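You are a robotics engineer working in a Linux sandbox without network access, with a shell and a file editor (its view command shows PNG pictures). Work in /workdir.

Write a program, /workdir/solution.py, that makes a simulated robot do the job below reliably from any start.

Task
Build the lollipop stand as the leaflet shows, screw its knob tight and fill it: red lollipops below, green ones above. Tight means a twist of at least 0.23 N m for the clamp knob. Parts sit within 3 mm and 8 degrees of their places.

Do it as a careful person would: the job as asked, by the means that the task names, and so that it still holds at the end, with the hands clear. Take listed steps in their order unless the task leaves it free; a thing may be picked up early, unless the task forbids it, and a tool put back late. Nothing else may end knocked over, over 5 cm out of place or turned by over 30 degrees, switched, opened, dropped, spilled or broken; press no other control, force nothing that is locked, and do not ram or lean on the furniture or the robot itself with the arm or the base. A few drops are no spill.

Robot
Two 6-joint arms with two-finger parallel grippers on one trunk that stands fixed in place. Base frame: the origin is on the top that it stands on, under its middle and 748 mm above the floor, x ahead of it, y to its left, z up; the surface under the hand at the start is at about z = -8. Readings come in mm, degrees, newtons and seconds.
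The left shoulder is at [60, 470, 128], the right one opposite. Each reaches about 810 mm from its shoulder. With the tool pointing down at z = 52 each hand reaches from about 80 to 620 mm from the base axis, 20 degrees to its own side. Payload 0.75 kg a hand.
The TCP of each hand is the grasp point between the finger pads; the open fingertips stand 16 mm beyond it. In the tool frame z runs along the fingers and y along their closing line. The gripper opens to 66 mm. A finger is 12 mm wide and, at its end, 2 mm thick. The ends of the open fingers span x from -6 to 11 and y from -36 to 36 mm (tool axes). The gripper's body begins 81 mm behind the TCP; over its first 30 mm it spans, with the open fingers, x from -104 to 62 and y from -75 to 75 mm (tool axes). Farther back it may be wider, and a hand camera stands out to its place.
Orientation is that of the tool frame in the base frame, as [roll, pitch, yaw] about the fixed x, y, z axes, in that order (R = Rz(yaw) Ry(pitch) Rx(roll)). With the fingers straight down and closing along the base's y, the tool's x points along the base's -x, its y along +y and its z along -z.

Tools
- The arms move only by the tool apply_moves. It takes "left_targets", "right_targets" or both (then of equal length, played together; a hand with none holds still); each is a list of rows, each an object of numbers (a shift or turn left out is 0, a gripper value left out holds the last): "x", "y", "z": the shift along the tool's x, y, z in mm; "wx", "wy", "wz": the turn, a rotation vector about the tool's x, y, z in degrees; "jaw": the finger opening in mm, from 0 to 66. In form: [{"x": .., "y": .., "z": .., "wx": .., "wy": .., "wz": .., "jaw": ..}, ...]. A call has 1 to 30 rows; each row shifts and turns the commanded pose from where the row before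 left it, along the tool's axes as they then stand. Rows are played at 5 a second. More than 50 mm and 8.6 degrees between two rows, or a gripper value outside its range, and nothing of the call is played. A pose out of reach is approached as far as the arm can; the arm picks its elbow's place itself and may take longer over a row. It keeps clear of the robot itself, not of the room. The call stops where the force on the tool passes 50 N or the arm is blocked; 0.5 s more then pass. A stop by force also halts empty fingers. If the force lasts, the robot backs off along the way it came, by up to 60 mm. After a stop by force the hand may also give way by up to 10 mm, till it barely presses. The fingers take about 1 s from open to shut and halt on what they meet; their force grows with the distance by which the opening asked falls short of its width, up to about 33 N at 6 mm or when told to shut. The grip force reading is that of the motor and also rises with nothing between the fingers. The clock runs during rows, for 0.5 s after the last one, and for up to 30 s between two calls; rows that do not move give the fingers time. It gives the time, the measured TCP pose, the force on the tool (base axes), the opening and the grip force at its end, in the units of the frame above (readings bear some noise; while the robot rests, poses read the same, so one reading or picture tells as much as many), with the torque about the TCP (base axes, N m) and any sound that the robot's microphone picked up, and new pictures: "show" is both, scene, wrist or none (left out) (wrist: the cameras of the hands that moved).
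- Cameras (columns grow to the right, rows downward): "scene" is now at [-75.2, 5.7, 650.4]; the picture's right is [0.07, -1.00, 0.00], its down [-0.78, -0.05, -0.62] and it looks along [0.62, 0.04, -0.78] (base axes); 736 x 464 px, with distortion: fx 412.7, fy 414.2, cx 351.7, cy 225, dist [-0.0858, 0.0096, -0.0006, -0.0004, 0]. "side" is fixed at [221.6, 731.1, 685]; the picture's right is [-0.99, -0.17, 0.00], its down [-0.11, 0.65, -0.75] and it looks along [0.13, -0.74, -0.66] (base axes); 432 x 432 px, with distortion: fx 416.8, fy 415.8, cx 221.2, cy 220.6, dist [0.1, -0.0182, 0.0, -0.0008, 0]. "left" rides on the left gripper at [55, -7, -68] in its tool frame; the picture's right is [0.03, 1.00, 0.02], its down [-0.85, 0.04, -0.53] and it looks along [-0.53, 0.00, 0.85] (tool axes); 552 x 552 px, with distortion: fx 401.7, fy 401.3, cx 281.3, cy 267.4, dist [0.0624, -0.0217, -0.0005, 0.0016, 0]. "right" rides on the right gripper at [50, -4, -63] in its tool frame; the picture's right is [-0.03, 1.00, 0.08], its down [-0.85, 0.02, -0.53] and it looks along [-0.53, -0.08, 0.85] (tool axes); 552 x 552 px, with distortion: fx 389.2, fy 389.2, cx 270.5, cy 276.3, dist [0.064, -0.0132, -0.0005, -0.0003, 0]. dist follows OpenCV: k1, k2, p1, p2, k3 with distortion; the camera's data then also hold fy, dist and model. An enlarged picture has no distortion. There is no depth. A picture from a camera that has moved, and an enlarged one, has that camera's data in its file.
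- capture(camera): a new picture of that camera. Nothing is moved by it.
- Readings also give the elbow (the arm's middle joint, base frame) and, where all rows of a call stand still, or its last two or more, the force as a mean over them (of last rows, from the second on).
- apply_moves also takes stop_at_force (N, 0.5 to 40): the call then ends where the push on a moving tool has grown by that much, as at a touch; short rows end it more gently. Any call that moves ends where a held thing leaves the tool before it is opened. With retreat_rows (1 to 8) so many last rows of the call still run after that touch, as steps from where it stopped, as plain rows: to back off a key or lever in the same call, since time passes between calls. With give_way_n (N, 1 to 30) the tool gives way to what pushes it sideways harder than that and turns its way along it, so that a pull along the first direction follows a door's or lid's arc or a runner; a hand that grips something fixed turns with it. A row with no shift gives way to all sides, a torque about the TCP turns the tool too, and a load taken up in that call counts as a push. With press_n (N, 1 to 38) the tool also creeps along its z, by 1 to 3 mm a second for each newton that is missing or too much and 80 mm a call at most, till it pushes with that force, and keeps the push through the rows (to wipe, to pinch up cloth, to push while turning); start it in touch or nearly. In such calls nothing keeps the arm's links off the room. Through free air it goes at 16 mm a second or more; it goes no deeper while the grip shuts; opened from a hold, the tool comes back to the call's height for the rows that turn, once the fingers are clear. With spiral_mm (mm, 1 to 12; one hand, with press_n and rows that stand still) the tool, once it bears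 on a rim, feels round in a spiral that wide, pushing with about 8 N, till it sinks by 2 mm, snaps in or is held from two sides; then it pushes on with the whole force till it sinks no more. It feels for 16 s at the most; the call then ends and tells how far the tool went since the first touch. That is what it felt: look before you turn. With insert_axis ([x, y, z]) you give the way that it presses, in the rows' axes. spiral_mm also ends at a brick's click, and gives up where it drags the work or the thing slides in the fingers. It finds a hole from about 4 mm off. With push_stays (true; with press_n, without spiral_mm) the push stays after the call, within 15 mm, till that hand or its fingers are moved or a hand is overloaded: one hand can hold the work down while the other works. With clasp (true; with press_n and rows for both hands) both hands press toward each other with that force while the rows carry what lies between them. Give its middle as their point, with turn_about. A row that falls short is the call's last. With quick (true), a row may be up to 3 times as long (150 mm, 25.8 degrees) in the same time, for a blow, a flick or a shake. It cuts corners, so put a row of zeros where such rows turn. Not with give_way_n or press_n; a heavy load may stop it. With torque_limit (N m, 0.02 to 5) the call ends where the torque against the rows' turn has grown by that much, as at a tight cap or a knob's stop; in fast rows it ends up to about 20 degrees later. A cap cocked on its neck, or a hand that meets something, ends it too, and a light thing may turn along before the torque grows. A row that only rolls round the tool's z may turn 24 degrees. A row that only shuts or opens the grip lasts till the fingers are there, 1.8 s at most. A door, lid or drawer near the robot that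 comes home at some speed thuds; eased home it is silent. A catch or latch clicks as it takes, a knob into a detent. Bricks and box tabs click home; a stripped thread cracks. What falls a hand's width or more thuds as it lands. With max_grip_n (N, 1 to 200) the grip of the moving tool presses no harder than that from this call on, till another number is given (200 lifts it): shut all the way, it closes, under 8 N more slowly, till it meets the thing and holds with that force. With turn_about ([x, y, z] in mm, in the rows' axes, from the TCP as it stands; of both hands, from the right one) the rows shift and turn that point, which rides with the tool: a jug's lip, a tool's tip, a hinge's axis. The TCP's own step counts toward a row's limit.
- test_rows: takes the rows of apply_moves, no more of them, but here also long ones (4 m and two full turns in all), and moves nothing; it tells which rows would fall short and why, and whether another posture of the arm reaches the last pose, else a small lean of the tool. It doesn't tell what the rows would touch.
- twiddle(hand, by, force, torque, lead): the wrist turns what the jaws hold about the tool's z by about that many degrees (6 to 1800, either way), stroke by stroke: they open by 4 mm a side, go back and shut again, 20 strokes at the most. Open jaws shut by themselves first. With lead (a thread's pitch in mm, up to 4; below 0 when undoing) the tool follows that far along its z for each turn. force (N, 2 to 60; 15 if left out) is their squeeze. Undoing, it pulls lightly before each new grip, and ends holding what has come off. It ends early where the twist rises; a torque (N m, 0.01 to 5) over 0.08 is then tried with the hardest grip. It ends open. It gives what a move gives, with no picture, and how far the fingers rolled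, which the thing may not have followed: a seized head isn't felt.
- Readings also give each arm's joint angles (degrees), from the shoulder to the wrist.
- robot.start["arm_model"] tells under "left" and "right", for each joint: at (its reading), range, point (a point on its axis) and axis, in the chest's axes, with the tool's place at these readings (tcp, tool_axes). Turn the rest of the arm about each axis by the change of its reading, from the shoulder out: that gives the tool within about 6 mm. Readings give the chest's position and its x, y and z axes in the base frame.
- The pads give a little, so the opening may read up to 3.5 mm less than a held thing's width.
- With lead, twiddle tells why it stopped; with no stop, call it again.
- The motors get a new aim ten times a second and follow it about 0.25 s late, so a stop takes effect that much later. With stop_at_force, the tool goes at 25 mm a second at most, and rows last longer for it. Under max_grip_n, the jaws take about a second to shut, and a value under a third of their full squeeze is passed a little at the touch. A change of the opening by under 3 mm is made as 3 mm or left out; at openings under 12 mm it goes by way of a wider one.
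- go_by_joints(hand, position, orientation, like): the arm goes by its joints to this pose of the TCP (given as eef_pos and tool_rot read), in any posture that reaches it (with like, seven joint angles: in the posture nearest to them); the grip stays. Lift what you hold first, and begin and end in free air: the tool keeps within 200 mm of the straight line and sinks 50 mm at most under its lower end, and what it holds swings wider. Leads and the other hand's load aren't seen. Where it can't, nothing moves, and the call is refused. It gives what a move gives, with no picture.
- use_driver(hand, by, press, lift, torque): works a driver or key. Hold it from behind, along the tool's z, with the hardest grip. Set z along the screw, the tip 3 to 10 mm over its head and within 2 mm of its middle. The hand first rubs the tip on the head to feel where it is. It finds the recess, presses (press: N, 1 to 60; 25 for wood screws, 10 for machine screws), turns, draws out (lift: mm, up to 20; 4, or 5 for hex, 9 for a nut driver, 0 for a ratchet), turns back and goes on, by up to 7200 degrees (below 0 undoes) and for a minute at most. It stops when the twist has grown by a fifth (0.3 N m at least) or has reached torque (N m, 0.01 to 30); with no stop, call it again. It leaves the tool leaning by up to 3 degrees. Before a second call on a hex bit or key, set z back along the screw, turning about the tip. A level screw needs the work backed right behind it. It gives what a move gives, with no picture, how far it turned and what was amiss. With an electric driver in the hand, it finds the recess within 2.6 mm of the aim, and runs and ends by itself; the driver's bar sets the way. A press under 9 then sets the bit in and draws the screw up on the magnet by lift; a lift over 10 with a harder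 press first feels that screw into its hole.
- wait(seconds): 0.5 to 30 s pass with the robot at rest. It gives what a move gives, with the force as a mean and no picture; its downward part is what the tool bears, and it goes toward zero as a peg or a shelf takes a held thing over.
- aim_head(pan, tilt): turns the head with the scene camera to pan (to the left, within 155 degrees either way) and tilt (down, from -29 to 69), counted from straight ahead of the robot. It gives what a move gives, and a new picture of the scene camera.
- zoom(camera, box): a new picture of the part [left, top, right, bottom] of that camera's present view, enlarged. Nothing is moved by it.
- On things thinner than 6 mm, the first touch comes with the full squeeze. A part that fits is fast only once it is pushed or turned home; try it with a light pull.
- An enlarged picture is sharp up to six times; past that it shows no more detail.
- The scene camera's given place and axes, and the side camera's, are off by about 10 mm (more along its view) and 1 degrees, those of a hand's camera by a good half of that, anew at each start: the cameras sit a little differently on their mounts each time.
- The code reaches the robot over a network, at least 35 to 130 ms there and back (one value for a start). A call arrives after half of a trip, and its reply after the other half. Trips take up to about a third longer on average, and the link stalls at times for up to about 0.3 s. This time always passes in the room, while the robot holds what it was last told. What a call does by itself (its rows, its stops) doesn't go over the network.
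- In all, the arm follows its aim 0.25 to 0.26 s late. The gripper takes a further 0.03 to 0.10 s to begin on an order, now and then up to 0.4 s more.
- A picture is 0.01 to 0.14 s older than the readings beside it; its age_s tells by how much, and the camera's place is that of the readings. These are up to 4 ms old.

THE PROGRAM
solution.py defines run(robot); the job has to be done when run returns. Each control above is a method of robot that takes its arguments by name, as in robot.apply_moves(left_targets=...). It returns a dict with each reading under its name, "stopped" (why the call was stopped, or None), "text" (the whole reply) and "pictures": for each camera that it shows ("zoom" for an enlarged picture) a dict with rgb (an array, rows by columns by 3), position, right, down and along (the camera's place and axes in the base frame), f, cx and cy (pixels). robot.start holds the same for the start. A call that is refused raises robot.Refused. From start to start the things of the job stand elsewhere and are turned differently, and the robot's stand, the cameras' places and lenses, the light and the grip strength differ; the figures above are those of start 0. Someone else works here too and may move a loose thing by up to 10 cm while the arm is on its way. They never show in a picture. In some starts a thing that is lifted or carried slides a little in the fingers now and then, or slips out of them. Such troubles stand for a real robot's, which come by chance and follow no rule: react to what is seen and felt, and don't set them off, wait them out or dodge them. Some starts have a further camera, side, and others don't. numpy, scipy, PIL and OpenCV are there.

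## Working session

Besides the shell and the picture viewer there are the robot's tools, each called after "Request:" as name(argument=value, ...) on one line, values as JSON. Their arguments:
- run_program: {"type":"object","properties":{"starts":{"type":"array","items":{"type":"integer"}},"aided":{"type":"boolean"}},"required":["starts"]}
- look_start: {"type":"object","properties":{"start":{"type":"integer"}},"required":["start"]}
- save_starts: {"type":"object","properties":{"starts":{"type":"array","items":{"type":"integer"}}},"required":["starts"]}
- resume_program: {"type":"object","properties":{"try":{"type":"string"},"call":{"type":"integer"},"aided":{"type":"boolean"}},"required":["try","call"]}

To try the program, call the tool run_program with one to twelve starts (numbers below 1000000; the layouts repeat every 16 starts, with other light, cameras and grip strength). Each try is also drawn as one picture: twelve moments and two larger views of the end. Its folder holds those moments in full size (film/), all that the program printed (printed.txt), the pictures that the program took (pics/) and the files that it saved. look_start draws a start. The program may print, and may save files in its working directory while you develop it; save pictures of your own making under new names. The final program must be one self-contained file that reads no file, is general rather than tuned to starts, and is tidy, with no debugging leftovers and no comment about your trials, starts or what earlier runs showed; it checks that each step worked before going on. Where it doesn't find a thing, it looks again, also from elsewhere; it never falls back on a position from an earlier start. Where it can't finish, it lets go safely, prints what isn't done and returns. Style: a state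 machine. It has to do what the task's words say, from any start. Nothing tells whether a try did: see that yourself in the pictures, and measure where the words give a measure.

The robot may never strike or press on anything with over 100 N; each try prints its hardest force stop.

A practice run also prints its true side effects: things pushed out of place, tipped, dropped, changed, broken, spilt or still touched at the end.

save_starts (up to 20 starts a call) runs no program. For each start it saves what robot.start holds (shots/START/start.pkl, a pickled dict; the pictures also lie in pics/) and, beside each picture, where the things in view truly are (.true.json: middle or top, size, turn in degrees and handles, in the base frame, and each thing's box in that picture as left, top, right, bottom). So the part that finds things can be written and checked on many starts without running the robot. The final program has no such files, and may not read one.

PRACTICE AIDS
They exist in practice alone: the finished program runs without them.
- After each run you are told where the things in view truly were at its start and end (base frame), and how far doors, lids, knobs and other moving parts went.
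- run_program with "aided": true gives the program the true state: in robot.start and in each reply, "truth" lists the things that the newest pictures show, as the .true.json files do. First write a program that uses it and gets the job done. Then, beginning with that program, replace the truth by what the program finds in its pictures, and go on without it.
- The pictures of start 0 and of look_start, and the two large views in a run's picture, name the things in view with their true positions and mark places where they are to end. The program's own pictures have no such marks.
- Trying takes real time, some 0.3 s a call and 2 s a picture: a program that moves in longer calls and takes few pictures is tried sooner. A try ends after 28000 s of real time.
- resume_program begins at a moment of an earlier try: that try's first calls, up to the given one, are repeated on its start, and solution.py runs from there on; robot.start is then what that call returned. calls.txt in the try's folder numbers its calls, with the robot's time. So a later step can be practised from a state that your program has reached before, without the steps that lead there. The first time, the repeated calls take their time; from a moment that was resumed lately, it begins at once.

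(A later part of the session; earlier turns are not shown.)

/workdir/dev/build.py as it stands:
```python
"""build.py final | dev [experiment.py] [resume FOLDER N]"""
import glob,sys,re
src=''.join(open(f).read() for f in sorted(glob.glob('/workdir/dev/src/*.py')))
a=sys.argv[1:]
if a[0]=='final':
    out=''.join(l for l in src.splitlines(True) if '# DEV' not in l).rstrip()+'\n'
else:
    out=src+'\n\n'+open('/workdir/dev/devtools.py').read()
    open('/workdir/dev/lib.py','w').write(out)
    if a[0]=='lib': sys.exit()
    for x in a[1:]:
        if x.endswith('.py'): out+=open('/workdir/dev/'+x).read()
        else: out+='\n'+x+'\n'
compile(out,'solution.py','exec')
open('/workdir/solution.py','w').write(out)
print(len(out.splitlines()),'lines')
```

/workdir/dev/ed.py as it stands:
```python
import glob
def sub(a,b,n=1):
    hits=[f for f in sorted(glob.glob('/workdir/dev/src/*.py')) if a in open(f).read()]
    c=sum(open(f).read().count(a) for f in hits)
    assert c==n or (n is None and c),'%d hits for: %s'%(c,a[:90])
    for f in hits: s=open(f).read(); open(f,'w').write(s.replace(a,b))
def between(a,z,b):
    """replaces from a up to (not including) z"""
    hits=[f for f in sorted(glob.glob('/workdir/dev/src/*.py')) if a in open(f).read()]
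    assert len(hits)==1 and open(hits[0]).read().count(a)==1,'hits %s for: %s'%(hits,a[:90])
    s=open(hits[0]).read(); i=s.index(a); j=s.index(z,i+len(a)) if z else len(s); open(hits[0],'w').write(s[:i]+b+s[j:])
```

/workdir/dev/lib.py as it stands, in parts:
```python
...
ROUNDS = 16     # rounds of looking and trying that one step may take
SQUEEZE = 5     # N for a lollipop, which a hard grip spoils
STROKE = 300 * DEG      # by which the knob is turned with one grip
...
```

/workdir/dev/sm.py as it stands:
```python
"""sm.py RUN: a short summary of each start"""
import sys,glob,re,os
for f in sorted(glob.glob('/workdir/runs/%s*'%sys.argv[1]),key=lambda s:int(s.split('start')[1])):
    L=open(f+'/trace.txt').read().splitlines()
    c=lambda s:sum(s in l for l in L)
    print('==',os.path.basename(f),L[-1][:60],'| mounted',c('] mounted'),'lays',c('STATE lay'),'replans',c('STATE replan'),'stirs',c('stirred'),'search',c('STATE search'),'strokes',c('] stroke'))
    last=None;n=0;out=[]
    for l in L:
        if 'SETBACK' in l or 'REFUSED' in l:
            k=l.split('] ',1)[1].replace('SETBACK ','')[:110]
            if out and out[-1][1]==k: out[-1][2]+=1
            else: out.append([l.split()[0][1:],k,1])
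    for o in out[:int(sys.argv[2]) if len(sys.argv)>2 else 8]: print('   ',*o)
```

Request:
run_program(starts=[119,15,0,124,139,5], aided=true)

```text
start 119: the program ran to its end; ended at 351 s after 228 calls; force stops 0; side effects: ls green broken; ls red broken; picture: runs/041_start119/film.png
truly, at the start (base frame, mm): large tier middle [157.0, 258.0, 9.0], turned 68.0 degrees; small tier middle [284.0, -103.0, 9.0], turned -99.0 degrees; spacer sleeve middle [307.0, -244.0, 16.0], turned 158.0 degrees; red lollipop middle [404.0, 244.0, 22.0], turned -49.0 degrees; green lollipop middle [359.0, 86.0, 3.0], turned 37.0 degrees; green lollipop middle [369.0, 479.0, 3.0], turned -77.0 degrees; red lollipop middle [464.0, 319.0, 3.0], turned -117.0 degrees; green lollipop middle [86.0, -43.0, 3.0], turned 24.0 degrees; red lollipop middle [371.0, 66.0, 9.0], turned -73.0 degrees; green lollipop middle [392.0, -253.0, 3.0], turned 154.0 degrees; red lollipop middle [263.0, -352.0, 3.0], turned -124.0 degrees; clamp knob middle [193.0, -109.0, 9.0], turned 174.0 degrees; lollipop stand foot middle [277.0, 44.0, 74.0], turned -124.0 degrees; lollipop holder middle [415.0, -163.0, 18.0], turned -70.0 degrees; lollipop holder middle [374.0, 254.0, 14.0], turned -85.0 degrees; leaflet middle [634.0, 155.0, 133.0], turned -81.0 degrees
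truly, at the end (base frame, mm): large tier middle [157.0, 258.0, 9.0], turned 68.0 degrees; small tier middle [284.0, -103.0, 9.0], turned -99.0 degrees; spacer sleeve middle [307.0, -244.0, 16.0], turned 158.0 degrees; red lollipop middle [404.0, 244.0, 22.0], turned -49.0 degrees; green lollipop middle [359.0, 86.0, 3.0], turned 37.0 degrees; green lollipop middle [369.0, 479.0, 3.0], turned -77.0 degrees; red lollipop middle [464.0, 319.0, 3.0], turned -117.0 degrees; green lollipop middle [134.0, -39.0, 4.0], turned -16.0 degrees; red lollipop middle [371.0, 66.0, 9.0], turned -73.0 degrees; green lollipop middle [392.0, -253.0, 3.0], turned 154.0 degrees; red lollipop middle [172.0, -190.0, 3.0], turned 95.0 degrees; clamp knob middle [193.0, -109.0, 9.0], turned 174.0 degrees; lollipop holder middle [374.0, 254.0, 14.0], turned -85.0 degrees
red 0.00 1: -0.1/1.5  1.5: -0.1/1.4  2: -0.1/1.5  2.5: -0.1/1.2  3: -3.5/2.8  4: -3.5/2.7  5: -3.5/2.6  7: -4.2/4.8  10: -8.8/7.3
green 0.58 1: 0.5/1.1  1.5: 0.5/1.4  2: 0.5/1.2  2.5: -1.3/3.1  3: -1.3/3.4  4: -1.3/3.6  5: -1.3/3.8  7: -1.8/5.2  10: -5.6/7.9

start 15: the program ran to its end; ended at 357 s after 232 calls; force stops 0; side effects: ls green broken; ls red broken; picture: runs/041_start15/film.png
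truly, at the start (base frame, mm): large tier middle [200.0, 268.0, 5.0], turned 4.0 degrees; small tier middle [161.0, -309.0, 5.0], turned 132.0 degrees; spacer sleeve middle [336.0, -159.0, 11.0], turned 108.0 degrees; red lollipop middle [363.0, 407.0, -1.0], turned -32.0 degrees; green lollipop middle [272.0, 424.0, -1.0], turned -100.0 degrees; green lollipop middle [480.0, 32.0, 3.0], turned -99.0 degrees; red lollipop middle [145.0, 111.0, -1.0], turned -161.0 degrees; green lollipop middle [464.0, -189.0, -1.0], turned 43.0 degrees; red lollipop middle [497.0, -97.0, -1.0], turned 139.0 degrees; green lollipop middle [164.0, -204.0, -1.0], turned -71.0 degrees; red lollipop middle [462.0, 151.0, -1.0], turned -47.0 degrees; clamp knob middle [226.0, -61.0, 5.0], turned 134.0 degrees; lollipop holder middle [404.0, 298.0, 12.0], turned -76.0 degrees; lollipop stand foot middle [287.0, 93.0, 66.0], turned -132.0 degrees; lollipop holder middle [390.0, -100.0, 9.0], turned -85.0 degrees; leaflet middle [646.0, 156.0, 126.0], turned -79.0 degrees
truly, at the end (base frame, mm): large tier middle [200.0, 268.0, 5.0], turned 4.0 degrees; small tier middle [161.0, -309.0, 5.0], turned 132.0 degrees; spacer sleeve middle [336.0, -159.0, 11.0], turned 108.0 degrees; red lollipop middle [363.0, 407.0, -1.0], turned -32.0 degrees; green lollipop middle [272.0, 424.0, -1.0], turned -100.0 degrees; green lollipop middle [141.0, -92.0, -1.0], turned 162.0 degrees; red lollipop middle [143.0, 44.0, -1.0], turned -129.0 degrees; green lollipop middle [464.0, -189.0, -1.0], turned 43.0 degrees; red lollipop middle [497.0, -97.0, -1.0], turned 139.0 degrees; green lollipop middle [164.0, -204.0, -1.0], turned -71.0 degrees; red lollipop middle [462.0, 151.0, -1.0], turned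 -47.0 degrees; clamp knob middle [226.0, -61.0, 5.0], turned 134.0 degrees; lollipop holder middle [404.0, 298.0, 12.0], turned -76.0 degrees
red 0.31 1: 1.1/2.6  1.5: 1.1/2.3  2: 1.1/2.2  2.5: 1.1/2.3  3: 1.1/1.8  4: 0.4/3.2  5: 0.4/3.3  7: -0.2/4.9  10: -3.0/7.8
green 0.00 1: -0.4/2.8  1.5: -0.4/2.5  2: -0.4/3.0  2.5: -0.4/2.5  3: -0.4/2.5  4: -0.4/2.9  5: -1.8/4.1  7: -2.1/4.9  10: -4.5/7.5

start 0: the program ran to its end; ended at 345 s after 231 calls; force stops 0; side effects: none; picture: runs/041_start0/film.png
truly, at the start (base frame, mm): large tier middle [223.0, 253.0, 5.0], turned -149.0 degrees; small tier middle [241.0, -82.0, 5.0], turned 125.0 degrees; spacer sleeve middle [293.0, -345.0, 12.0], turned 152.0 degrees; red lollipop middle [437.0, 104.0, 4.0], turned -102.0 degrees; green lollipop middle [501.0, 290.0, 0.0], turned -17.0 degrees; green lollipop middle [314.0, 204.0, 0.0], turned 10.0 degrees; red lollipop middle [392.0, 95.0, 0.0], turned -98.0 degrees; green lollipop middle [237.0, -229.0, 0.0], turned 176.0 degrees; red lollipop middle [507.0, -106.0, 0.0], turned 104.0 degrees; green lollipop middle [468.0, 191.0, 6.0], turned -94.0 degrees; red lollipop middle [402.0, -288.0, 0.0], turned 124.0 degrees; clamp knob middle [464.0, -139.0, 5.0], turned -52.0 degrees; lollipop stand foot middle [288.0, 43.0, 63.0], turned -122.0 degrees; lollipop holder middle [398.0, -161.0, 12.0], turned -91.0 degrees; lollipop holder middle [432.0, 242.0, 9.0], turned -91.0 degrees; leaflet middle [645.0, 149.0, 122.0], turned -99.0 degrees
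truly, at the end (base frame, mm): large tier middle [223.0, 253.0, 5.0], turned -149.0 degrees; small tier middle [241.0, -82.0, 5.0], turned 125.0 degrees; spacer sleeve middle [293.0, -345.0, 12.0], turned 152.0 degrees; red lollipop middle [437.0, 104.0, 4.0], turned -102.0 degrees; green lollipop middle [501.0, 290.0, 0.0], turned -17.0 degrees; green lollipop middle [314.0, 204.0, 0.0], turned 10.0 degrees; red lollipop middle [392.0, 95.0, 0.0], turned -98.0 degrees; green lollipop middle [128.0, -32.0, 0.0], turned 135.0 degrees; red lollipop middle [507.0, -106.0, 0.0], turned 104.0 degrees; green lollipop middle [468.0, 191.0, 6.0], turned -94.0 degrees; red lollipop middle [124.0, 83.0, 0.0], turned -42.0 degrees; clamp knob middle [464.0, -139.0, 5.0], turned -52.0 degrees; lollipop holder middle [432.0, 242.0, 9.0], turned -91.0 degrees
red 0.31 1: 1.4/3.1  1.5: 1.4/2.7  2: 1.4/2.5  2.5: 1.4/2.9  3: 1.4/3.3  4: 1.4/2.7  5: 1.4/2.8  7: 1.1/4.9  10: 0.4/8.6
green 0.31 1: 1.4/2.9  1.5: 1.4/2.9  2: 1.4/3.3  2.5: 1.4/3.0  3: 1.4/3.1  4: 1.4/3.2  5: 1.4/3.5  7: 1.1/4.2  10: 0.4/7.6

start 124: the program ran to its end; ended at 382 s after 237 calls; force stops 0; side effects: none; picture: runs/041_start124/film.png
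truly, at the start (base frame, mm): large tier middle [288.0, 303.0, 7.0], turned 86.0 degrees; small tier middle [185.0, -165.0, 7.0], turned -40.0 degrees; spacer sleeve middle [151.0, 84.0, 14.0], turned -88.0 degrees; red lollipop middle [570.0, -17.0, 28.0], turned 171.0 degrees; green lollipop middle [450.0, 380.0, 1.0], turned -97.0 degrees; green lollipop middle [395.0, 10.0, 1.0], turned -29.0 degrees; red lollipop middle [464.0, 244.0, 21.0], turned -69.0 degrees; green lollipop middle [341.0, -275.0, 7.0], turned 132.0 degrees; red lollipop middle [258.0, -209.0, 1.0], turned 102.0 degrees; green lollipop middle [331.0, -301.0, 8.0], turned 156.0 degrees; red lollipop middle [403.0, -182.0, 11.0], turned 123.0 degrees; clamp knob middle [223.0, -382.0, 7.0], turned 8.0 degrees; lollipop holder middle [438.0, 234.0, 15.0], turned -89.0 degrees; lollipop holder middle [386.0, -166.0, 11.0], turned -91.0 degrees; lollipop stand foot middle [298.0, 31.0, 70.0], turned -57.0 degrees; leaflet middle [671.0, 97.0, 132.0], turned -93.0 degrees
truly, at the end (base frame, mm): large tier middle [288.0, 303.0, 7.0], turned 86.0 degrees; small tier middle [185.0, -165.0, 7.0], turned -40.0 degrees; spacer sleeve middle [151.0, 84.0, 14.0], turned -88.0 degrees; red lollipop middle [570.0, -17.0, 28.0], turned 171.0 degrees; green lollipop middle [450.0, 380.0, 1.0], turned -97.0 degrees; green lollipop middle [156.0, -13.0, 1.0], turned 60.0 degrees; red lollipop middle [464.0, 244.0, 21.0], turned -69.0 degrees; green lollipop middle [341.0, -275.0, 7.0], turned 132.0 degrees; red lollipop middle [258.0, -209.0, 1.0], turned 102.0 degrees; green lollipop middle [331.0, -301.0, 8.0], turned 156.0 degrees; red lollipop middle [112.0, 189.0, 1.0], turned -124.0 degrees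; clamp knob middle [223.0, -382.0, 7.0], turned 8.0 degrees; lollipop holder middle [438.0, 234.0, 15.0], turned -89.0 degrees
red 0.58 1: -0.0/3.3  1.5: -0.0/3.7  2: -0.0/3.0  2.5: -0.0/2.5  3: -0.0/2.9  4: -0.0/3.5  5: -0.0/3.2  7: -0.6/4.9  10: -1.0/8.0
green 0.58 1: 0.7/2.3  1.5: 0.7/1.4  2: 0.7/2.5  2.5: 0.7/2.2  3: 0.7/2.3  4: 0.2/4.6  5: 0.2/4.4  7: -0.2/5.5  10: -0.8/8.7

start 139: the program ran to its end; ended at 378 s after 243 calls; force stops 0; side effects: none; picture: runs/041_start139/film.png
truly, at the start (base frame, mm): large tier middle [225.0, 312.0, 6.0], turned 157.0 degrees; small tier middle [287.0, -226.0, 6.0], turned 81.0 degrees; spacer sleeve middle [110.0, -146.0, 13.0], turned -164.0 degrees; red lollipop middle [228.0, 86.0, 1.0], turned 161.0 degrees; green lollipop middle [390.0, 134.0, 1.0], turned -121.0 degrees; green lollipop middle [440.0, 52.0, 1.0], turned 145.0 degrees; red lollipop middle [497.0, 40.0, 1.0], turned 65.0 degrees; green lollipop middle [540.0, -52.0, 1.0], turned 135.0 degrees; red lollipop middle [538.0, -279.0, 1.0], turned 168.0 degrees; green lollipop middle [451.0, -288.0, 5.0], turned 146.0 degrees; red lollipop middle [224.0, -341.0, 1.0], turned -146.0 degrees; clamp knob middle [330.0, -305.0, 6.0], turned -108.0 degrees; lollipop holder middle [432.0, 191.0, 10.0], turned -75.0 degrees; lollipop stand foot middle [314.0, -18.0, 65.0], turned -55.0 degrees; lollipop holder middle [427.0, -184.0, 10.0], turned -92.0 degrees; leaflet middle [677.0, 51.0, 119.0], turned -81.0 degrees
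truly, at the end (base frame, mm): large tier middle [225.0, 312.0, 6.0], turned 157.0 degrees; small tier middle [287.0, -226.0, 6.0], turned 81.0 degrees; spacer sleeve middle [110.0, -146.0, 13.0], turned -164.0 degrees; red lollipop middle [132.0, 153.0, 1.0], turned -42.0 degrees; green lollipop middle [390.0, 134.0, 1.0], turned -121.0 degrees; green lollipop middle [440.0, 52.0, 1.0], turned 145.0 degrees; red lollipop middle [497.0, 40.0, 1.0], turned 65.0 degrees; green lollipop middle [154.0, -40.0, 1.0], turned -96.0 degrees; red lollipop middle [538.0, -279.0, 1.0], turned 168.0 degrees; green lollipop middle [451.0, -288.0, 5.0], turned 146.0 degrees; red lollipop middle [224.0, -341.0, 1.0], turned -146.0 degrees; clamp knob middle [330.0, -305.0, 6.0], turned -108.0 degrees
red 0.31 1: 1.1/3.8  1.5: 1.1/3.7  2: 1.1/3.4  2.5: 1.1/3.5  3: 1.1/3.7  4: 1.1/4.0  5: 1.1/3.4  7: 0.4/5.5  10: 0.1/8.6
green 0.31 1: 2.0/0.9  1.5: 2.0/1.1  2: 0.8/3.0  2.5: 0.8/3.4  3: 0.8/4.1  4: 0.8/3.4  5: 0.8/3.7  7: 0.4/5.9  10: -0.2/8.7

start 5: the program ran to its end; ended at 347 s after 229 calls; force stops 0; side effects: none; picture: runs/041_start5/film.png
truly, at the start (base frame, mm): large tier middle [258.0, 462.0, 11.0], turned 24.0 degrees; small tier middle [463.0, 83.0, 11.0], turned -93.0 degrees; spacer sleeve middle [137.0, -129.0, 18.0], turned 40.0 degrees; red lollipop middle [402.0, 198.0, 5.0], turned -136.0 degrees; green lollipop middle [504.0, 326.0, 5.0], turned 25.0 degrees; green lollipop middle [410.0, 161.0, 5.0], turned -86.0 degrees; red lollipop middle [420.0, 473.0, 9.0], turned -39.0 degrees; green lollipop middle [4.0, 217.0, 5.0], turned -94.0 degrees; red lollipop middle [256.0, -85.0, 5.0], turned 110.0 degrees; green lollipop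 middle [420.0, -198.0, 36.0], turned -166.0 degrees; red lollipop middle [324.0, 91.0, 9.0], turned -56.0 degrees; clamp knob middle [166.0, 52.0, 11.0], turned 18.0 degrees; lollipop holder middle [384.0, 353.0, 19.0], turned -110.0 degrees; lollipop stand foot middle [278.0, 159.0, 72.0], turned -134.0 degrees; leaflet middle [656.0, 100.0, 141.0], turned -95.0 degrees
truly, at the end (base frame, mm): large tier middle [258.0, 462.0, 11.0], turned 24.0 degrees; small tier middle [463.0, 83.0, 11.0], turned -93.0 degrees; spacer sleeve middle [137.0, -129.0, 18.0], turned 40.0 degrees; red lollipop middle [402.0, 198.0, 5.0], turned -136.0 degrees; green lollipop middle [504.0, 326.0, 5.0], turned 25.0 degrees; green lollipop middle [410.0, 161.0, 5.0], turned -86.0 degrees; red lollipop middle [420.0, 473.0, 9.0], turned -39.0 degrees; green lollipop middle [4.0, 217.0, 5.0], turned -94.0 degrees; red lollipop middle [226.0, -171.0, 5.0], turned 12.0 degrees; green lollipop middle [302.0, -230.0, 5.0], turned 28.0 degrees; red lollipop middle [324.0, 91.0, 9.0], turned -56.0 degrees; clamp knob middle [166.0, 52.0, 11.0], turned 18.0 degrees; lollipop holder middle [384.0, 353.0, 19.0], turned -110.0 degrees
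red 0.00 1: 0.5/1.3  1.5: 0.5/1.5  2: 0.5/2.1  2.5: 0.5/1.3  3: -0.1/3.8  4: -0.1/3.7  5: -0.1/4.0  7: -0.4/4.8  10: -0.8/7.2
green 0.31 1: 1.3/2.4  1.5: 1.3/2.2  2: 1.3/1.9  2.5: 1.3/1.7  3: 1.3/2.5  4: 0.8/3.9  5: 0.8/3.8  7: 0.4/5.3  10: 0.1/7.7
```

```bash
cd /workdir/dev; cat > e.py <<'EOF'
from ed import *
sub("SQUEEZE = 5     # N for a lollipop, which a hard grip spoils", "SQUEEZE = 1     # N for a lollipop, which a few newtons may dent")
EOF
python3 e.py; python3 build.py dev
```

```text
2357 lines
```

Request:
run_program(starts=[119,15,160,162,164,165,166,172], aided=true)

```text
start 119: the program ran to its end; ended at 2301 s after 1457 calls; force stops 0; side effects: ls green broken; picture: runs/042_start119/film.png
truly, at the start (base frame, mm): large tier middle [157.0, 258.0, 9.0], turned 68.0 degrees; small tier middle [284.0, -103.0, 9.0], turned -99.0 degrees; spacer sleeve middle [307.0, -244.0, 16.0], turned 158.0 degrees; red lollipop middle [404.0, 244.0, 22.0], turned -49.0 degrees; green lollipop middle [359.0, 86.0, 3.0], turned 37.0 degrees; green lollipop middle [369.0, 479.0, 3.0], turned -77.0 degrees; red lollipop middle [464.0, 319.0, 3.0], turned -117.0 degrees; green lollipop middle [86.0, -43.0, 3.0], turned 24.0 degrees; red lollipop middle [371.0, 66.0, 9.0], turned -73.0 degrees; green lollipop middle [392.0, -253.0, 3.0], turned 154.0 degrees; red lollipop middle [263.0, -352.0, 3.0], turned -124.0 degrees; clamp knob middle [193.0, -109.0, 9.0], turned 174.0 degrees; lollipop stand foot middle [277.0, 44.0, 74.0], turned -124.0 degrees; lollipop holder middle [415.0, -163.0, 18.0], turned -70.0 degrees; lollipop holder middle [374.0, 254.0, 14.0], turned -85.0 degrees; leaflet middle [634.0, 155.0, 133.0],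 turned -81.0 degrees
truly, at the end (base frame, mm): large tier middle [280.0, 44.0, 50.0], turned -34.0 degrees; small tier middle [280.0, 45.0, 123.0], turned -127.0 degrees; spacer sleeve middle [280.0, 45.0, 87.0], turned 19.0 degrees; red lollipop middle [269.0, 111.0, 85.0], turned -169.0 degrees; green lollipop middle [248.0, 68.0, 157.0], turned 151.0 degrees; green lollipop middle [308.0, 23.0, 157.0], turned 113.0 degrees; red lollipop middle [347.0, 59.0, 85.0], turned 139.0 degrees; green lollipop middle [302.0, 73.0, 157.0], turned 119.0 degrees; red lollipop middle [214.0, 30.0, 85.0], turned -96.0 degrees; green lollipop middle [256.0, 13.0, 157.0], turned -91.0 degrees; red lollipop middle [293.0, -21.0, 85.0], turned 32.0 degrees; clamp knob middle [280.0, 44.0, 151.0], turned -66.0 degrees; lollipop holder middle [374.0, 254.0, 14.0], turned -85.0 degrees
Setback in pick: the left arm stopped: stopped in row 6 (left hand): the held thing left the tool; the commanded pose is now the measured one
The red has slipped out of the fingers.
Setback in pick: the large tier is no longer where it was
Setback in pick: the large tier is no longer where it was
The knob is tight with a twist of 0.37 N m.
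Setback in pick: the green is no longer where it was
Setback in aim: the right arm stopped: stopped in row 8 (right hand): the held thing left the tool; the commanded pose is now the measured one
The green has slipped out of the fingers.
Setback in pick: the fingers did not close on the green
The green has slid in the fingers.
The stand is built, tight and filled.

start 15: the program ran to its end; ended at 1911 s after 1256 calls; force stops 0; side effects: none; picture: runs/042_start15/film.png
truly, at the start (base frame, mm): large tier middle [200.0, 268.0, 5.0], turned 4.0 degrees; small tier middle [161.0, -309.0, 5.0], turned 132.0 degrees; spacer sleeve middle [336.0, -159.0, 11.0], turned 108.0 degrees; red lollipop middle [363.0, 407.0, -1.0], turned -32.0 degrees; green lollipop middle [272.0, 424.0, -1.0], turned -100.0 degrees; green lollipop middle [480.0, 32.0, 3.0], turned -99.0 degrees; red lollipop middle [145.0, 111.0, -1.0], turned -161.0 degrees; green lollipop middle [464.0, -189.0, -1.0], turned 43.0 degrees; red lollipop middle [497.0, -97.0, -1.0], turned 139.0 degrees; green lollipop middle [164.0, -204.0, -1.0], turned -71.0 degrees; red lollipop middle [462.0, 151.0, -1.0], turned -47.0 degrees; clamp knob middle [226.0, -61.0, 5.0], turned 134.0 degrees; lollipop holder middle [404.0, 298.0, 12.0], turned -76.0 degrees; lollipop stand foot middle [287.0, 93.0, 66.0], turned -132.0 degrees; lollipop holder middle [390.0, -100.0, 9.0], turned -85.0 degrees; leaflet middle [646.0, 156.0, 126.0], turned -79.0 degrees
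truly, at the end (base frame, mm): large tier middle [288.0, 93.0, 43.0], turned 139.0 degrees; small tier middle [288.0, 93.0, 111.0], turned -42.0 degrees; spacer sleeve middle [288.0, 94.0, 77.0], turned -40.0 degrees; red lollipop middle [224.0, 87.0, 76.0], turned 28.0 degrees; green lollipop middle [263.0, 117.0, 144.0], turned -69.0 degrees; green lollipop middle [312.0, 120.0, 144.0], turned 105.0 degrees; red lollipop middle [285.0, 157.0, 76.0], turned 64.0 degrees; green lollipop middle [313.0, 69.0, 144.0], turned 96.0 degrees; red lollipop middle [291.0, 30.0, 76.0], turned 81.0 degrees; green lollipop middle [264.0, 68.0, 144.0], turned -24.0 degrees; red lollipop middle [353.0, 96.0, 76.0], turned -44.0 degrees; clamp knob middle [288.0, 93.0, 138.0], turned 53.0 degrees; lollipop holder middle [404.0, 298.0, 12.0], turned -76.0 degrees
The knob is tight with a twist of 0.43 N m.
Setback in insert: the left arm stopped: stopped in row 7 (left hand): the held thing left the tool; the commanded pose is now the measured one
The green has slipped out of the fingers.
Setback in verify: the green is not to be seen at its seat
The stand is built, tight and filled.

start 160: the program ran to its end; ended at 1920 s after 1216 calls; force stops 0; side effects: none; picture: runs/042_start160/film.png
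truly, at the start (base frame, mm): large tier middle [223.0, 253.0, 5.0], turned -149.0 degrees; small tier middle [241.0, -82.0, 5.0], turned 125.0 degrees; spacer sleeve middle [293.0, -345.0, 12.0], turned 152.0 degrees; red lollipop middle [525.0, 150.0, 12.0], turned 87.0 degrees; green lollipop middle [498.0, 295.0, 0.0], turned 6.0 degrees; green lollipop middle [329.0, 218.0, 0.0], turned 32.0 degrees; red lollipop middle [412.0, 132.0, 0.0], turned -151.0 degrees; green lollipop middle [277.0, -235.0, 0.0], turned 135.0 degrees; red lollipop middle [503.0, -124.0, 0.0], turned 71.0 degrees; green lollipop middle [498.0, 226.0, 0.0], turned 47.0 degrees; red lollipop middle [386.0, -372.0, 0.0], turned -113.0 degrees; clamp knob middle [464.0, -140.0, 5.0], turned -52.0 degrees; lollipop stand foot middle [288.0, 43.0, 63.0], turned -122.0 degrees; lollipop holder middle [398.0, -161.0, 12.0], turned -91.0 degrees; lollipop holder middle [432.0, 242.0, 9.0], turned -91.0 degrees; leaflet middle [645.0, 149.0, 122.0], turned -99.0 degrees
truly, at the end (base frame, mm): large tier middle [291.0, 42.0, 42.0], turned -125.0 degrees; small tier middle [291.0, 41.0, 107.0], turned 54.0 degrees; spacer sleeve middle [290.0, 42.0, 74.0], turned 12.0 degrees; red lollipop middle [281.0, 102.0, 73.0], turned 139.0 degrees; green lollipop middle [312.0, 68.0, 138.0], turned 36.0 degrees; green lollipop middle [318.0, 23.0, 138.0], turned 114.0 degrees; red lollipop middle [350.0, 53.0, 73.0], turned 44.0 degrees; green lollipop middle [264.0, 62.0, 138.0], turned -17.0 degrees; red lollipop middle [302.0, -17.0, 73.0], turned 44.0 degrees; green lollipop middle [270.0, 13.0, 138.0], turned 111.0 degrees; red lollipop middle [230.0, 32.0, 73.0], turned 157.0 degrees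; clamp knob middle [291.0, 41.0, 132.0], turned -20.0 degrees; lollipop holder middle [432.0, 242.0, 9.0], turned -91.0 degrees
The knob is tight with a twist of 0.38 N m.
Setback in pick: the fingers did not close on the red
The stand is built, tight and filled.

start 162: the program ran to its end; ended at 1920 s after 1260 calls; force stops 0; side effects: ls green broken; picture: runs/042_start162/film.png
truly, at the start (base frame, mm): large tier middle [182.0, 131.0, 12.0], turned 129.0 degrees; small tier middle [255.0, -385.0, 12.0], turned -47.0 degrees; spacer sleeve middle [501.0, -366.0, 19.0], turned -92.0 degrees; red lollipop middle [494.0, 165.0, 6.0], turned -38.0 degrees; green lollipop middle [406.0, -46.0, 6.0], turned 27.0 degrees; green lollipop middle [329.0, 47.0, 6.0], turned 69.0 degrees; red lollipop middle [454.0, 124.0, 6.0], turned -59.0 degrees; green lollipop middle [122.0, -100.0, 6.0], turned -139.0 degrees; red lollipop middle [416.0, -297.0, 6.0], turned -108.0 degrees; green lollipop middle [134.0, -284.0, 6.0], turned 78.0 degrees; red lollipop middle [240.0, -240.0, 6.0], turned -150.0 degrees; clamp knob middle [131.0, -308.0, 12.0], turned -178.0 degrees; lollipop holder middle [386.0, 101.0, 20.0], turned -62.0 degrees; lollipop stand foot middle [276.0, -119.0, 78.0], turned -87.0 degrees; lollipop holder middle [371.0, -335.0, 16.0], turned -80.0 degrees; leaflet middle [627.0, -94.0, 122.0], turned -76.0 degrees
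truly, at the end (base frame, mm): large tier middle [275.0, -118.0, 54.0], turned -179.0 degrees; small tier middle [275.0, -118.0, 127.0], turned -89.0 degrees; spacer sleeve middle [275.0, -118.0, 90.0], turned -92.0 degrees; red lollipop middle [326.0, -68.0, 88.0], turned -123.0 degrees; green lollipop middle [274.0, -159.0, 162.0], turned -98.0 degrees; green lollipop middle [277.0, -81.0, 162.0], turned -121.0 degrees; red lollipop middle [225.0, -68.0, 89.0], turned -77.0 degrees; green lollipop middle [314.0, -115.0, 163.0], turned -7.0 degrees; red lollipop middle [324.0, -164.0, 89.0], turned 104.0 degrees; green lollipop middle [237.0, -118.0, 163.0], turned 61.0 degrees; red lollipop middle [227.0, -170.0, 89.0], turned 25.0 degrees; clamp knob middle [276.0, -118.0, 157.0], turned 80.0 degrees; lollipop holder middle [371.0, -336.0, 16.0], turned -80.0 degrees
The knob is tight with a twist of 0.38 N m.
The stand is built, tight and filled.

start 164: the program ran to its end; ended at 2084 s after 1331 calls; force stops 0; side effects: none; picture: runs/042_start164/film.png
truly, at the start (base frame, mm): large tier middle [117.0, 250.0, 11.0], turned -70.0 degrees; small tier middle [212.0, -92.0, 11.0], turned 152.0 degrees; spacer sleeve middle [438.0, -171.0, 18.0], turned -178.0 degrees; red lollipop middle [472.0, 281.0, 6.0], turned 23.0 degrees; green lollipop middle [404.0, 123.0, 6.0], turned 66.0 degrees; green lollipop middle [327.0, 283.0, 6.0], turned -93.0 degrees; red lollipop middle [485.0, 346.0, 6.0], turned 109.0 degrees; green lollipop middle [410.0, -17.0, 6.0], turned 147.0 degrees; red lollipop middle [476.0, -30.0, 6.0], turned 132.0 degrees; green lollipop middle [270.0, -245.0, 6.0], turned -64.0 degrees; red lollipop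 middle [457.0, -10.0, 6.0], turned 179.0 degrees; clamp knob middle [197.0, -290.0, 11.0], turned 77.0 degrees; lollipop stand foot middle [285.0, 59.0, 74.0], turned -79.0 degrees; lollipop holder middle [375.0, -149.0, 16.0], turned -92.0 degrees; lollipop holder middle [417.0, 262.0, 19.0], turned -77.0 degrees; leaflet middle [634.0, -51.0, 140.0], turned -83.0 degrees
truly, at the end (base frame, mm): large tier middle [286.0, 60.0, 51.0], turned 12.0 degrees; small tier middle [286.0, 60.0, 120.0], turned 101.0 degrees; red lollipop middle [323.0, 113.0, 84.0], turned -158.0 degrees; green lollipop middle [292.0, 23.0, 154.0], turned 41.0 degrees; green lollipop middle [279.0, 96.0, 154.0], turned -8.0 degrees; red lollipop middle [231.0, 94.0, 84.0], turned -31.0 degrees; green lollipop middle [322.0, 69.0, 154.0], turned -140.0 degrees; red lollipop middle [251.0, 7.0, 84.0], turned 60.0 degrees; green lollipop middle [250.0, 53.0, 154.0], turned 40.0 degrees; red lollipop middle [341.0, 25.0, 84.0], turned 84.0 degrees; clamp knob middle [286.0, 60.0, 148.0], turned 32.0 degrees; lollipop holder middle [417.0, 262.0, 19.0], turned -77.0 degrees
Setback in pick: the large tier is no longer where it was
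The knob is tight with a twist of 0.39 N m.
Setback in pick: the fingers did not close on the green
Setback in pick: the fingers did not close on the green
Setback in pick: the fingers did not close on the green
Setback in pick: the left arm stopped: stopped in row 7 (left hand): the held thing left the tool; the commanded pose is now the measured one
The green has slipped out of the fingers.
The stand is built, tight and filled.

start 165: the program ran to its end; ended at 1999 s after 1283 calls; force stops 0; side effects: none; picture: runs/042_start165/film.png
truly, at the start (base frame, mm): large tier middle [258.0, 462.0, 11.0], turned 24.0 degrees; small tier middle [463.0, 83.0, 11.0], turned -93.0 degrees; spacer sleeve middle [137.0, -129.0, 18.0], turned 40.0 degrees; red lollipop middle [396.0, 200.0, 9.0], turned -111.0 degrees; green lollipop middle [507.0, 323.0, 5.0], turned 25.0 degrees; green lollipop middle [434.0, 187.0, 6.0], turned -141.0 degrees; red lollipop middle [414.0, 483.0, 5.0], turned -46.0 degrees; green lollipop middle [133.0, 209.0, 5.0], turned -93.0 degrees; red lollipop middle [163.0, -61.0, 5.0], turned -125.0 degrees; green lollipop middle [380.0, -224.0, 5.0], turned 98.0 degrees; red lollipop middle [326.0, 90.0, 9.0], turned -57.0 degrees; clamp knob middle [166.0, 52.0, 11.0], turned 18.0 degrees; lollipop holder middle [384.0, 353.0, 19.0], turned -110.0 degrees; lollipop stand foot middle [278.0, 159.0, 72.0], turned -134.0 degrees
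truly, at the end (base frame, mm): large tier middle [281.0, 159.0, 49.0], turned 134.0 degrees; small tier middle [281.0, 159.0, 117.0], turned 134.0 degrees; spacer sleeve middle [282.0, 159.0, 83.0], turned 40.0 degrees; red lollipop middle [343.0, 157.0, 82.0], turned 123.0 degrees; green lollipop middle [257.0, 184.0, 149.0], turned -73.0 degrees; green lollipop middle [257.0, 134.0, 149.0], turned -34.0 degrees; red lollipop middle [217.0, 162.0, 82.0], turned 74.0 degrees; green lollipop middle [307.0, 133.0, 149.0], turned -32.0 degrees; red lollipop middle [281.0, 97.0, 82.0], turned 56.0 degrees; green lollipop middle [307.0, 185.0, 149.0], turned 63.0 degrees; red lollipop middle [283.0, 222.0, 82.0], turned 91.0 degrees; clamp knob middle [281.0, 159.0, 144.0], turned 82.0 degrees; lollipop holder middle [384.0, 353.0, 19.0], turned -110.0 degrees
The knob is tight with a twist of 0.37 N m.
Setback in pick: the fingers did not close on the red
Setback in pick: the fingers did not close on the green
Setback in pick: the fingers did not close on the green
The stand is built, tight and filled.

start 166: the program ran to its end; ended at 1540 s after 1046 calls; force stops 0; side effects: none; picture: runs/042_start166/film.png
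truly, at the start (base frame, mm): large tier middle [233.0, 160.0, 8.0], turned 170.0 degrees; small tier middle [204.0, -205.0, 8.0], turned 130.0 degrees; spacer sleeve middle [359.0, -303.0, 14.0], turned 18.0 degrees; red lollipop middle [505.0, 265.0, 2.0], turned -97.0 degrees; green lollipop middle [408.0, 185.0, 6.0], turned 12.0 degrees; green lollipop middle [196.0, -9.0, 2.0], turned -134.0 degrees; red lollipop middle [429.0, 67.0, 2.0], turned -43.0 degrees; green lollipop middle [557.0, -262.0, 2.0], turned 80.0 degrees; red lollipop middle [120.0, -5.0, 2.0], turned -4.0 degrees; green lollipop middle [405.0, -64.0, 2.0], turned -34.0 degrees; red lollipop middle [288.0, -303.0, 2.0], turned 174.0 degrees; clamp knob middle [371.0, -438.0, 8.0], turned -94.0 degrees; lollipop stand foot middle [329.0, -78.0, 66.0], turned -128.0 degrees; lollipop holder middle [400.0, 97.0, 15.0], turned -156.0 degrees; lollipop holder middle [432.0, -268.0, 12.0], turned -83.0 degrees; leaflet middle [689.0, -52.0, 136.0], turned -87.0 degrees
truly, at the end (base frame, mm): large tier middle [329.0, -78.0, 45.0], turned -131.0 degrees; small tier middle [330.0, -77.0, 109.0], turned 139.0 degrees; spacer sleeve middle [329.0, -77.0, 77.0], turned 64.0 degrees; red lollipop middle [325.0, -17.0, 76.0], turned 117.0 degrees; green lollipop middle [408.0, 185.0, 6.0], turned 12.0 degrees; green lollipop middle [196.0, -9.0, 2.0], turned -134.0 degrees; red lollipop middle [429.0, 67.0, 2.0], turned -43.0 degrees; green lollipop middle [557.0, -262.0, 2.0], turned 80.0 degrees; red lollipop middle [389.0, -72.0, 76.0], turned 90.0 degrees; green lollipop middle [363.0, 273.0, 2.0], turned 158.0 degrees; red lollipop middle [270.0, -82.0, 76.0], turned -136.0 degrees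; clamp knob middle [329.0, -77.0, 135.0], turned 95.0 degrees; lollipop holder middle [432.0, -268.0, 12.0], turned -83.0 degrees
Setback in pick: the sleeve is no longer where it was
The knob is tight with a twist of 0.40 N m.
Setback in plan: no hand can take the red where it lies
Setback in plan: no hand can take the red where it lies
Setback in plan: no hand can take the red where it lies
Setback in plan: no hand can take the red where it lies
Setback in plan: no hand can take the red where it lies
Setback in plan: no hand can take the red where it lies
Setback in plan: no hand can take the red where it lies
Setback in plan: no hand can take the red where it lies
Setback in plan: no hand can take the red where it lies
Not done: red, green, green, green, green

start 172: the program ran to its end; ended at 2033 s after 1333 calls; force stops 0; side effects: none; picture: runs/042_start172/film.png
truly, at the start (base frame, mm): large tier middle [289.0, 303.0, 7.0], turned 86.0 degrees; small tier middle [185.0, -165.0, 7.0], turned -40.0 degrees; spacer sleeve middle [151.0, 83.0, 14.0], turned -88.0 degrees; red lollipop middle [552.0, 43.0, 1.0], turned 164.0 degrees; green lollipop middle [451.0, 390.0, 1.0], turned -105.0 degrees; green lollipop middle [401.0, 13.0, 1.0], turned 116.0 degrees; red lollipop middle [467.0, 278.0, 1.0], turned -153.0 degrees; green lollipop middle [353.0, -286.0, 1.0], turned 82.0 degrees; red lollipop middle [267.0, -206.0, 1.0], turned -139.0 degrees; green lollipop middle [367.0, -385.0, 1.0], turned 60.0 degrees; red lollipop middle [407.0, -174.0, 9.0], turned 139.0 degrees; clamp knob middle [222.0, -383.0, 7.0], turned 8.0 degrees; lollipop holder middle [386.0, -166.0, 11.0], turned -91.0 degrees; lollipop stand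 foot middle [298.0, 31.0, 70.0], turned -57.0 degrees; lollipop holder middle [438.0, 233.0, 15.0], turned -89.0 degrees; leaflet middle [671.0, 97.0, 132.0], turned -93.0 degrees
truly, at the end (base frame, mm): large tier middle [299.0, 33.0, 47.0], turned 34.0 degrees; small tier middle [299.0, 33.0, 117.0], turned -56.0 degrees; spacer sleeve middle [299.0, 32.0, 82.0], turned -53.0 degrees; red lollipop middle [233.0, 43.0, 81.0], turned -113.0 degrees; green lollipop middle [319.0, 1.0, 151.0], turned 117.0 degrees; green lollipop middle [328.0, 52.0, 151.0], turned 52.0 degrees; red lollipop middle [310.0, 99.0, 81.0], turned -173.0 degrees; green lollipop middle [279.0, 62.0, 151.0], turned -37.0 degrees; red lollipop middle [288.0, -31.0, 81.0], turned -62.0 degrees; green lollipop middle [268.0, 13.0, 151.0], turned -2.0 degrees; red lollipop middle [363.0, 21.0, 81.0], turned 93.0 degrees; clamp knob middle [299.0, 32.0, 145.0], turned 0.0 degrees; lollipop holder middle [438.0, 233.0, 15.0], turned -89.0 degrees
The knob is tight with a twist of 0.39 N m.
Setback in insert: the left arm stopped: stopped in row 8 (left hand): the held thing left the tool; the commanded pose is now the measured one
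The red has slipped out of the fingers.
Setback in verify: the red is not to be seen at its seat
Setback in pick: the fingers did not close on the red
Setback in aim: the left arm stopped: stopped in row 5 (left hand): the held thing left the tool; the commanded pose is now the measured one
The red has slipped out of the fingers.
Setback in insert: the right arm stopped: stopped in row 6 (right hand): the held thing left the tool; the commanded pose is now the measured one
Setback in look: the right arm stopped: stopped in row 18 (right hand): the held thing left the tool; the commanded pose is now the measured one
The red has slipped out of the fingers.
Setback in pick: the fingers did not close on the red
The stand is built, tight and filled.
```

```bash
cd /workdir/dev; ls; ls ../runs | tail -30; python3 sm.py 042
```

```text
a.txt
b.txt
ba.pkl
build.py
calls.py
cam.py
dbg
devtools.py
e.py
e1.py
e2.py
e3.py
ed.py
gr.py
kin.py
lag.pkl
lib.py
ls_truth.py
m.png
mont.py
moves.pkl
old
oor.py
pic.py
res.sh
res2.sh
rp.py
sm.py
src
t1.py
t10.py
t10b.py
t11.py
t12.py
t13.py
t14.py
t15.py
t16.py
t17.py
t18.py
t19.py
t2.py
t20.py
t21.py
t22.py
t23.py
t24.py
t25.py
t26.py
t27.py
t28.py
t29.py
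t3.py
t30.py
t31.py
t32.py
t33.py
t34.py
t35.py
t36.py
t37.py
t38.py
t39.py
t4.py
t40.py
t41.py
t42.py
t43.py
t44.py
t45.py
t46.py
t47.py
t5.py
t6.py
t7.py
t8.py
t9.py
t9b.py
tr.py
tt.sh
x1.py
x2.py
x_head.py
033_start14
033_start154
034_start115
034_start119
034_start13
034_start131
034_start136
034_start137
034_start139
034_start15
035_start119
036_start119
037_start119
038_start119
039_start119
040_start119
041_start0
041_start119
041_start124
041_start139
041_start15
041_start5
042_start119
042_start15
042_start160
042_start162
042_start164
042_start165
042_start166
042_start172
== 042_start15 [1256 t1911 c149] STATE finish | mounted 12 lays 2 replans 0 stirs 0 search 0 strokes 7
    1134 the left arm stopped: stopped in row 7 (left hand): the held thing left the tool; the commanded pose is now th 1
    1138 the green is not to be seen at its seat 1
== 042_start119 [1457 t2301 c183] STATE finish | mounted 13 lays 5 replans 1 stirs 0 search 0 strokes 7
    156 the left arm stopped: stopped in row 6 (left hand): the held thing left the tool; the commanded pose is now th 1
    291 the large tier is no longer where it was 2
    1224 the green is no longer where it was 1
    1251 the right arm stopped: stopped in row 8 (right hand): the held thing left the tool; the commanded pose is now  1
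    1283 the fingers did not close on the green 1
== 042_start160 [1216 t1920 c133] STATE finish | mounted 12 lays 1 replans 0 stirs 0 search 0 strokes 7
    722 the fingers did not close on the red 1
== 042_start162 [1260 t1919 c162] STATE finish | mounted 12 lays 3 replans 2 stirs 2 search 1 strokes 5
== 042_start164 [1331 t2083 c167] STATE finish | mounted 12 lays 3 replans 0 stirs 0 search 2 strokes 6
    144 the large tier is no longer where it was 1
    973 the fingers did not close on the green 3
    1221 the left arm stopped: stopped in row 7 (left hand): the held thing left the tool; the commanded pose is now th 1
== 042_start165 [1283 t1999 c162] STATE finish | mounted 12 lays 3 replans 0 stirs 0 search 1 strokes 6
    950 the fingers did not close on the red 1
    1036 the fingers did not close on the green 2
== 042_start166 [1046 t1539 c148] STATE give_up | mounted 7 lays 1 replans 0 stirs 0 search 0 strokes 8
    246 the sleeve is no longer where it was 1
    908 no hand can take the red where it lies 9
== 042_start172 [1333 t2033 c162] STATE finish | mounted 12 lays 2 replans 0 stirs 0 search 0 strokes 7
    872 the left arm stopped: stopped in row 8 (left hand): the held thing left the tool; the commanded pose is now th 1
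    876 the red is not to be seen at its seat 1
    908 the fingers did not close on the red 1
    935 the left arm stopped: stopped in row 5 (left hand): the held thing left the tool; the commanded pose is now th 1
    1040 the right arm stopped: stopped in row 6 (right hand): the held thing left the tool; the commanded pose is now  1
    1045 the right arm stopped: stopped in row 18 (right hand): the held thing left the tool; the commanded pose is now 1
    1072 the fingers did not close on the red 1
```

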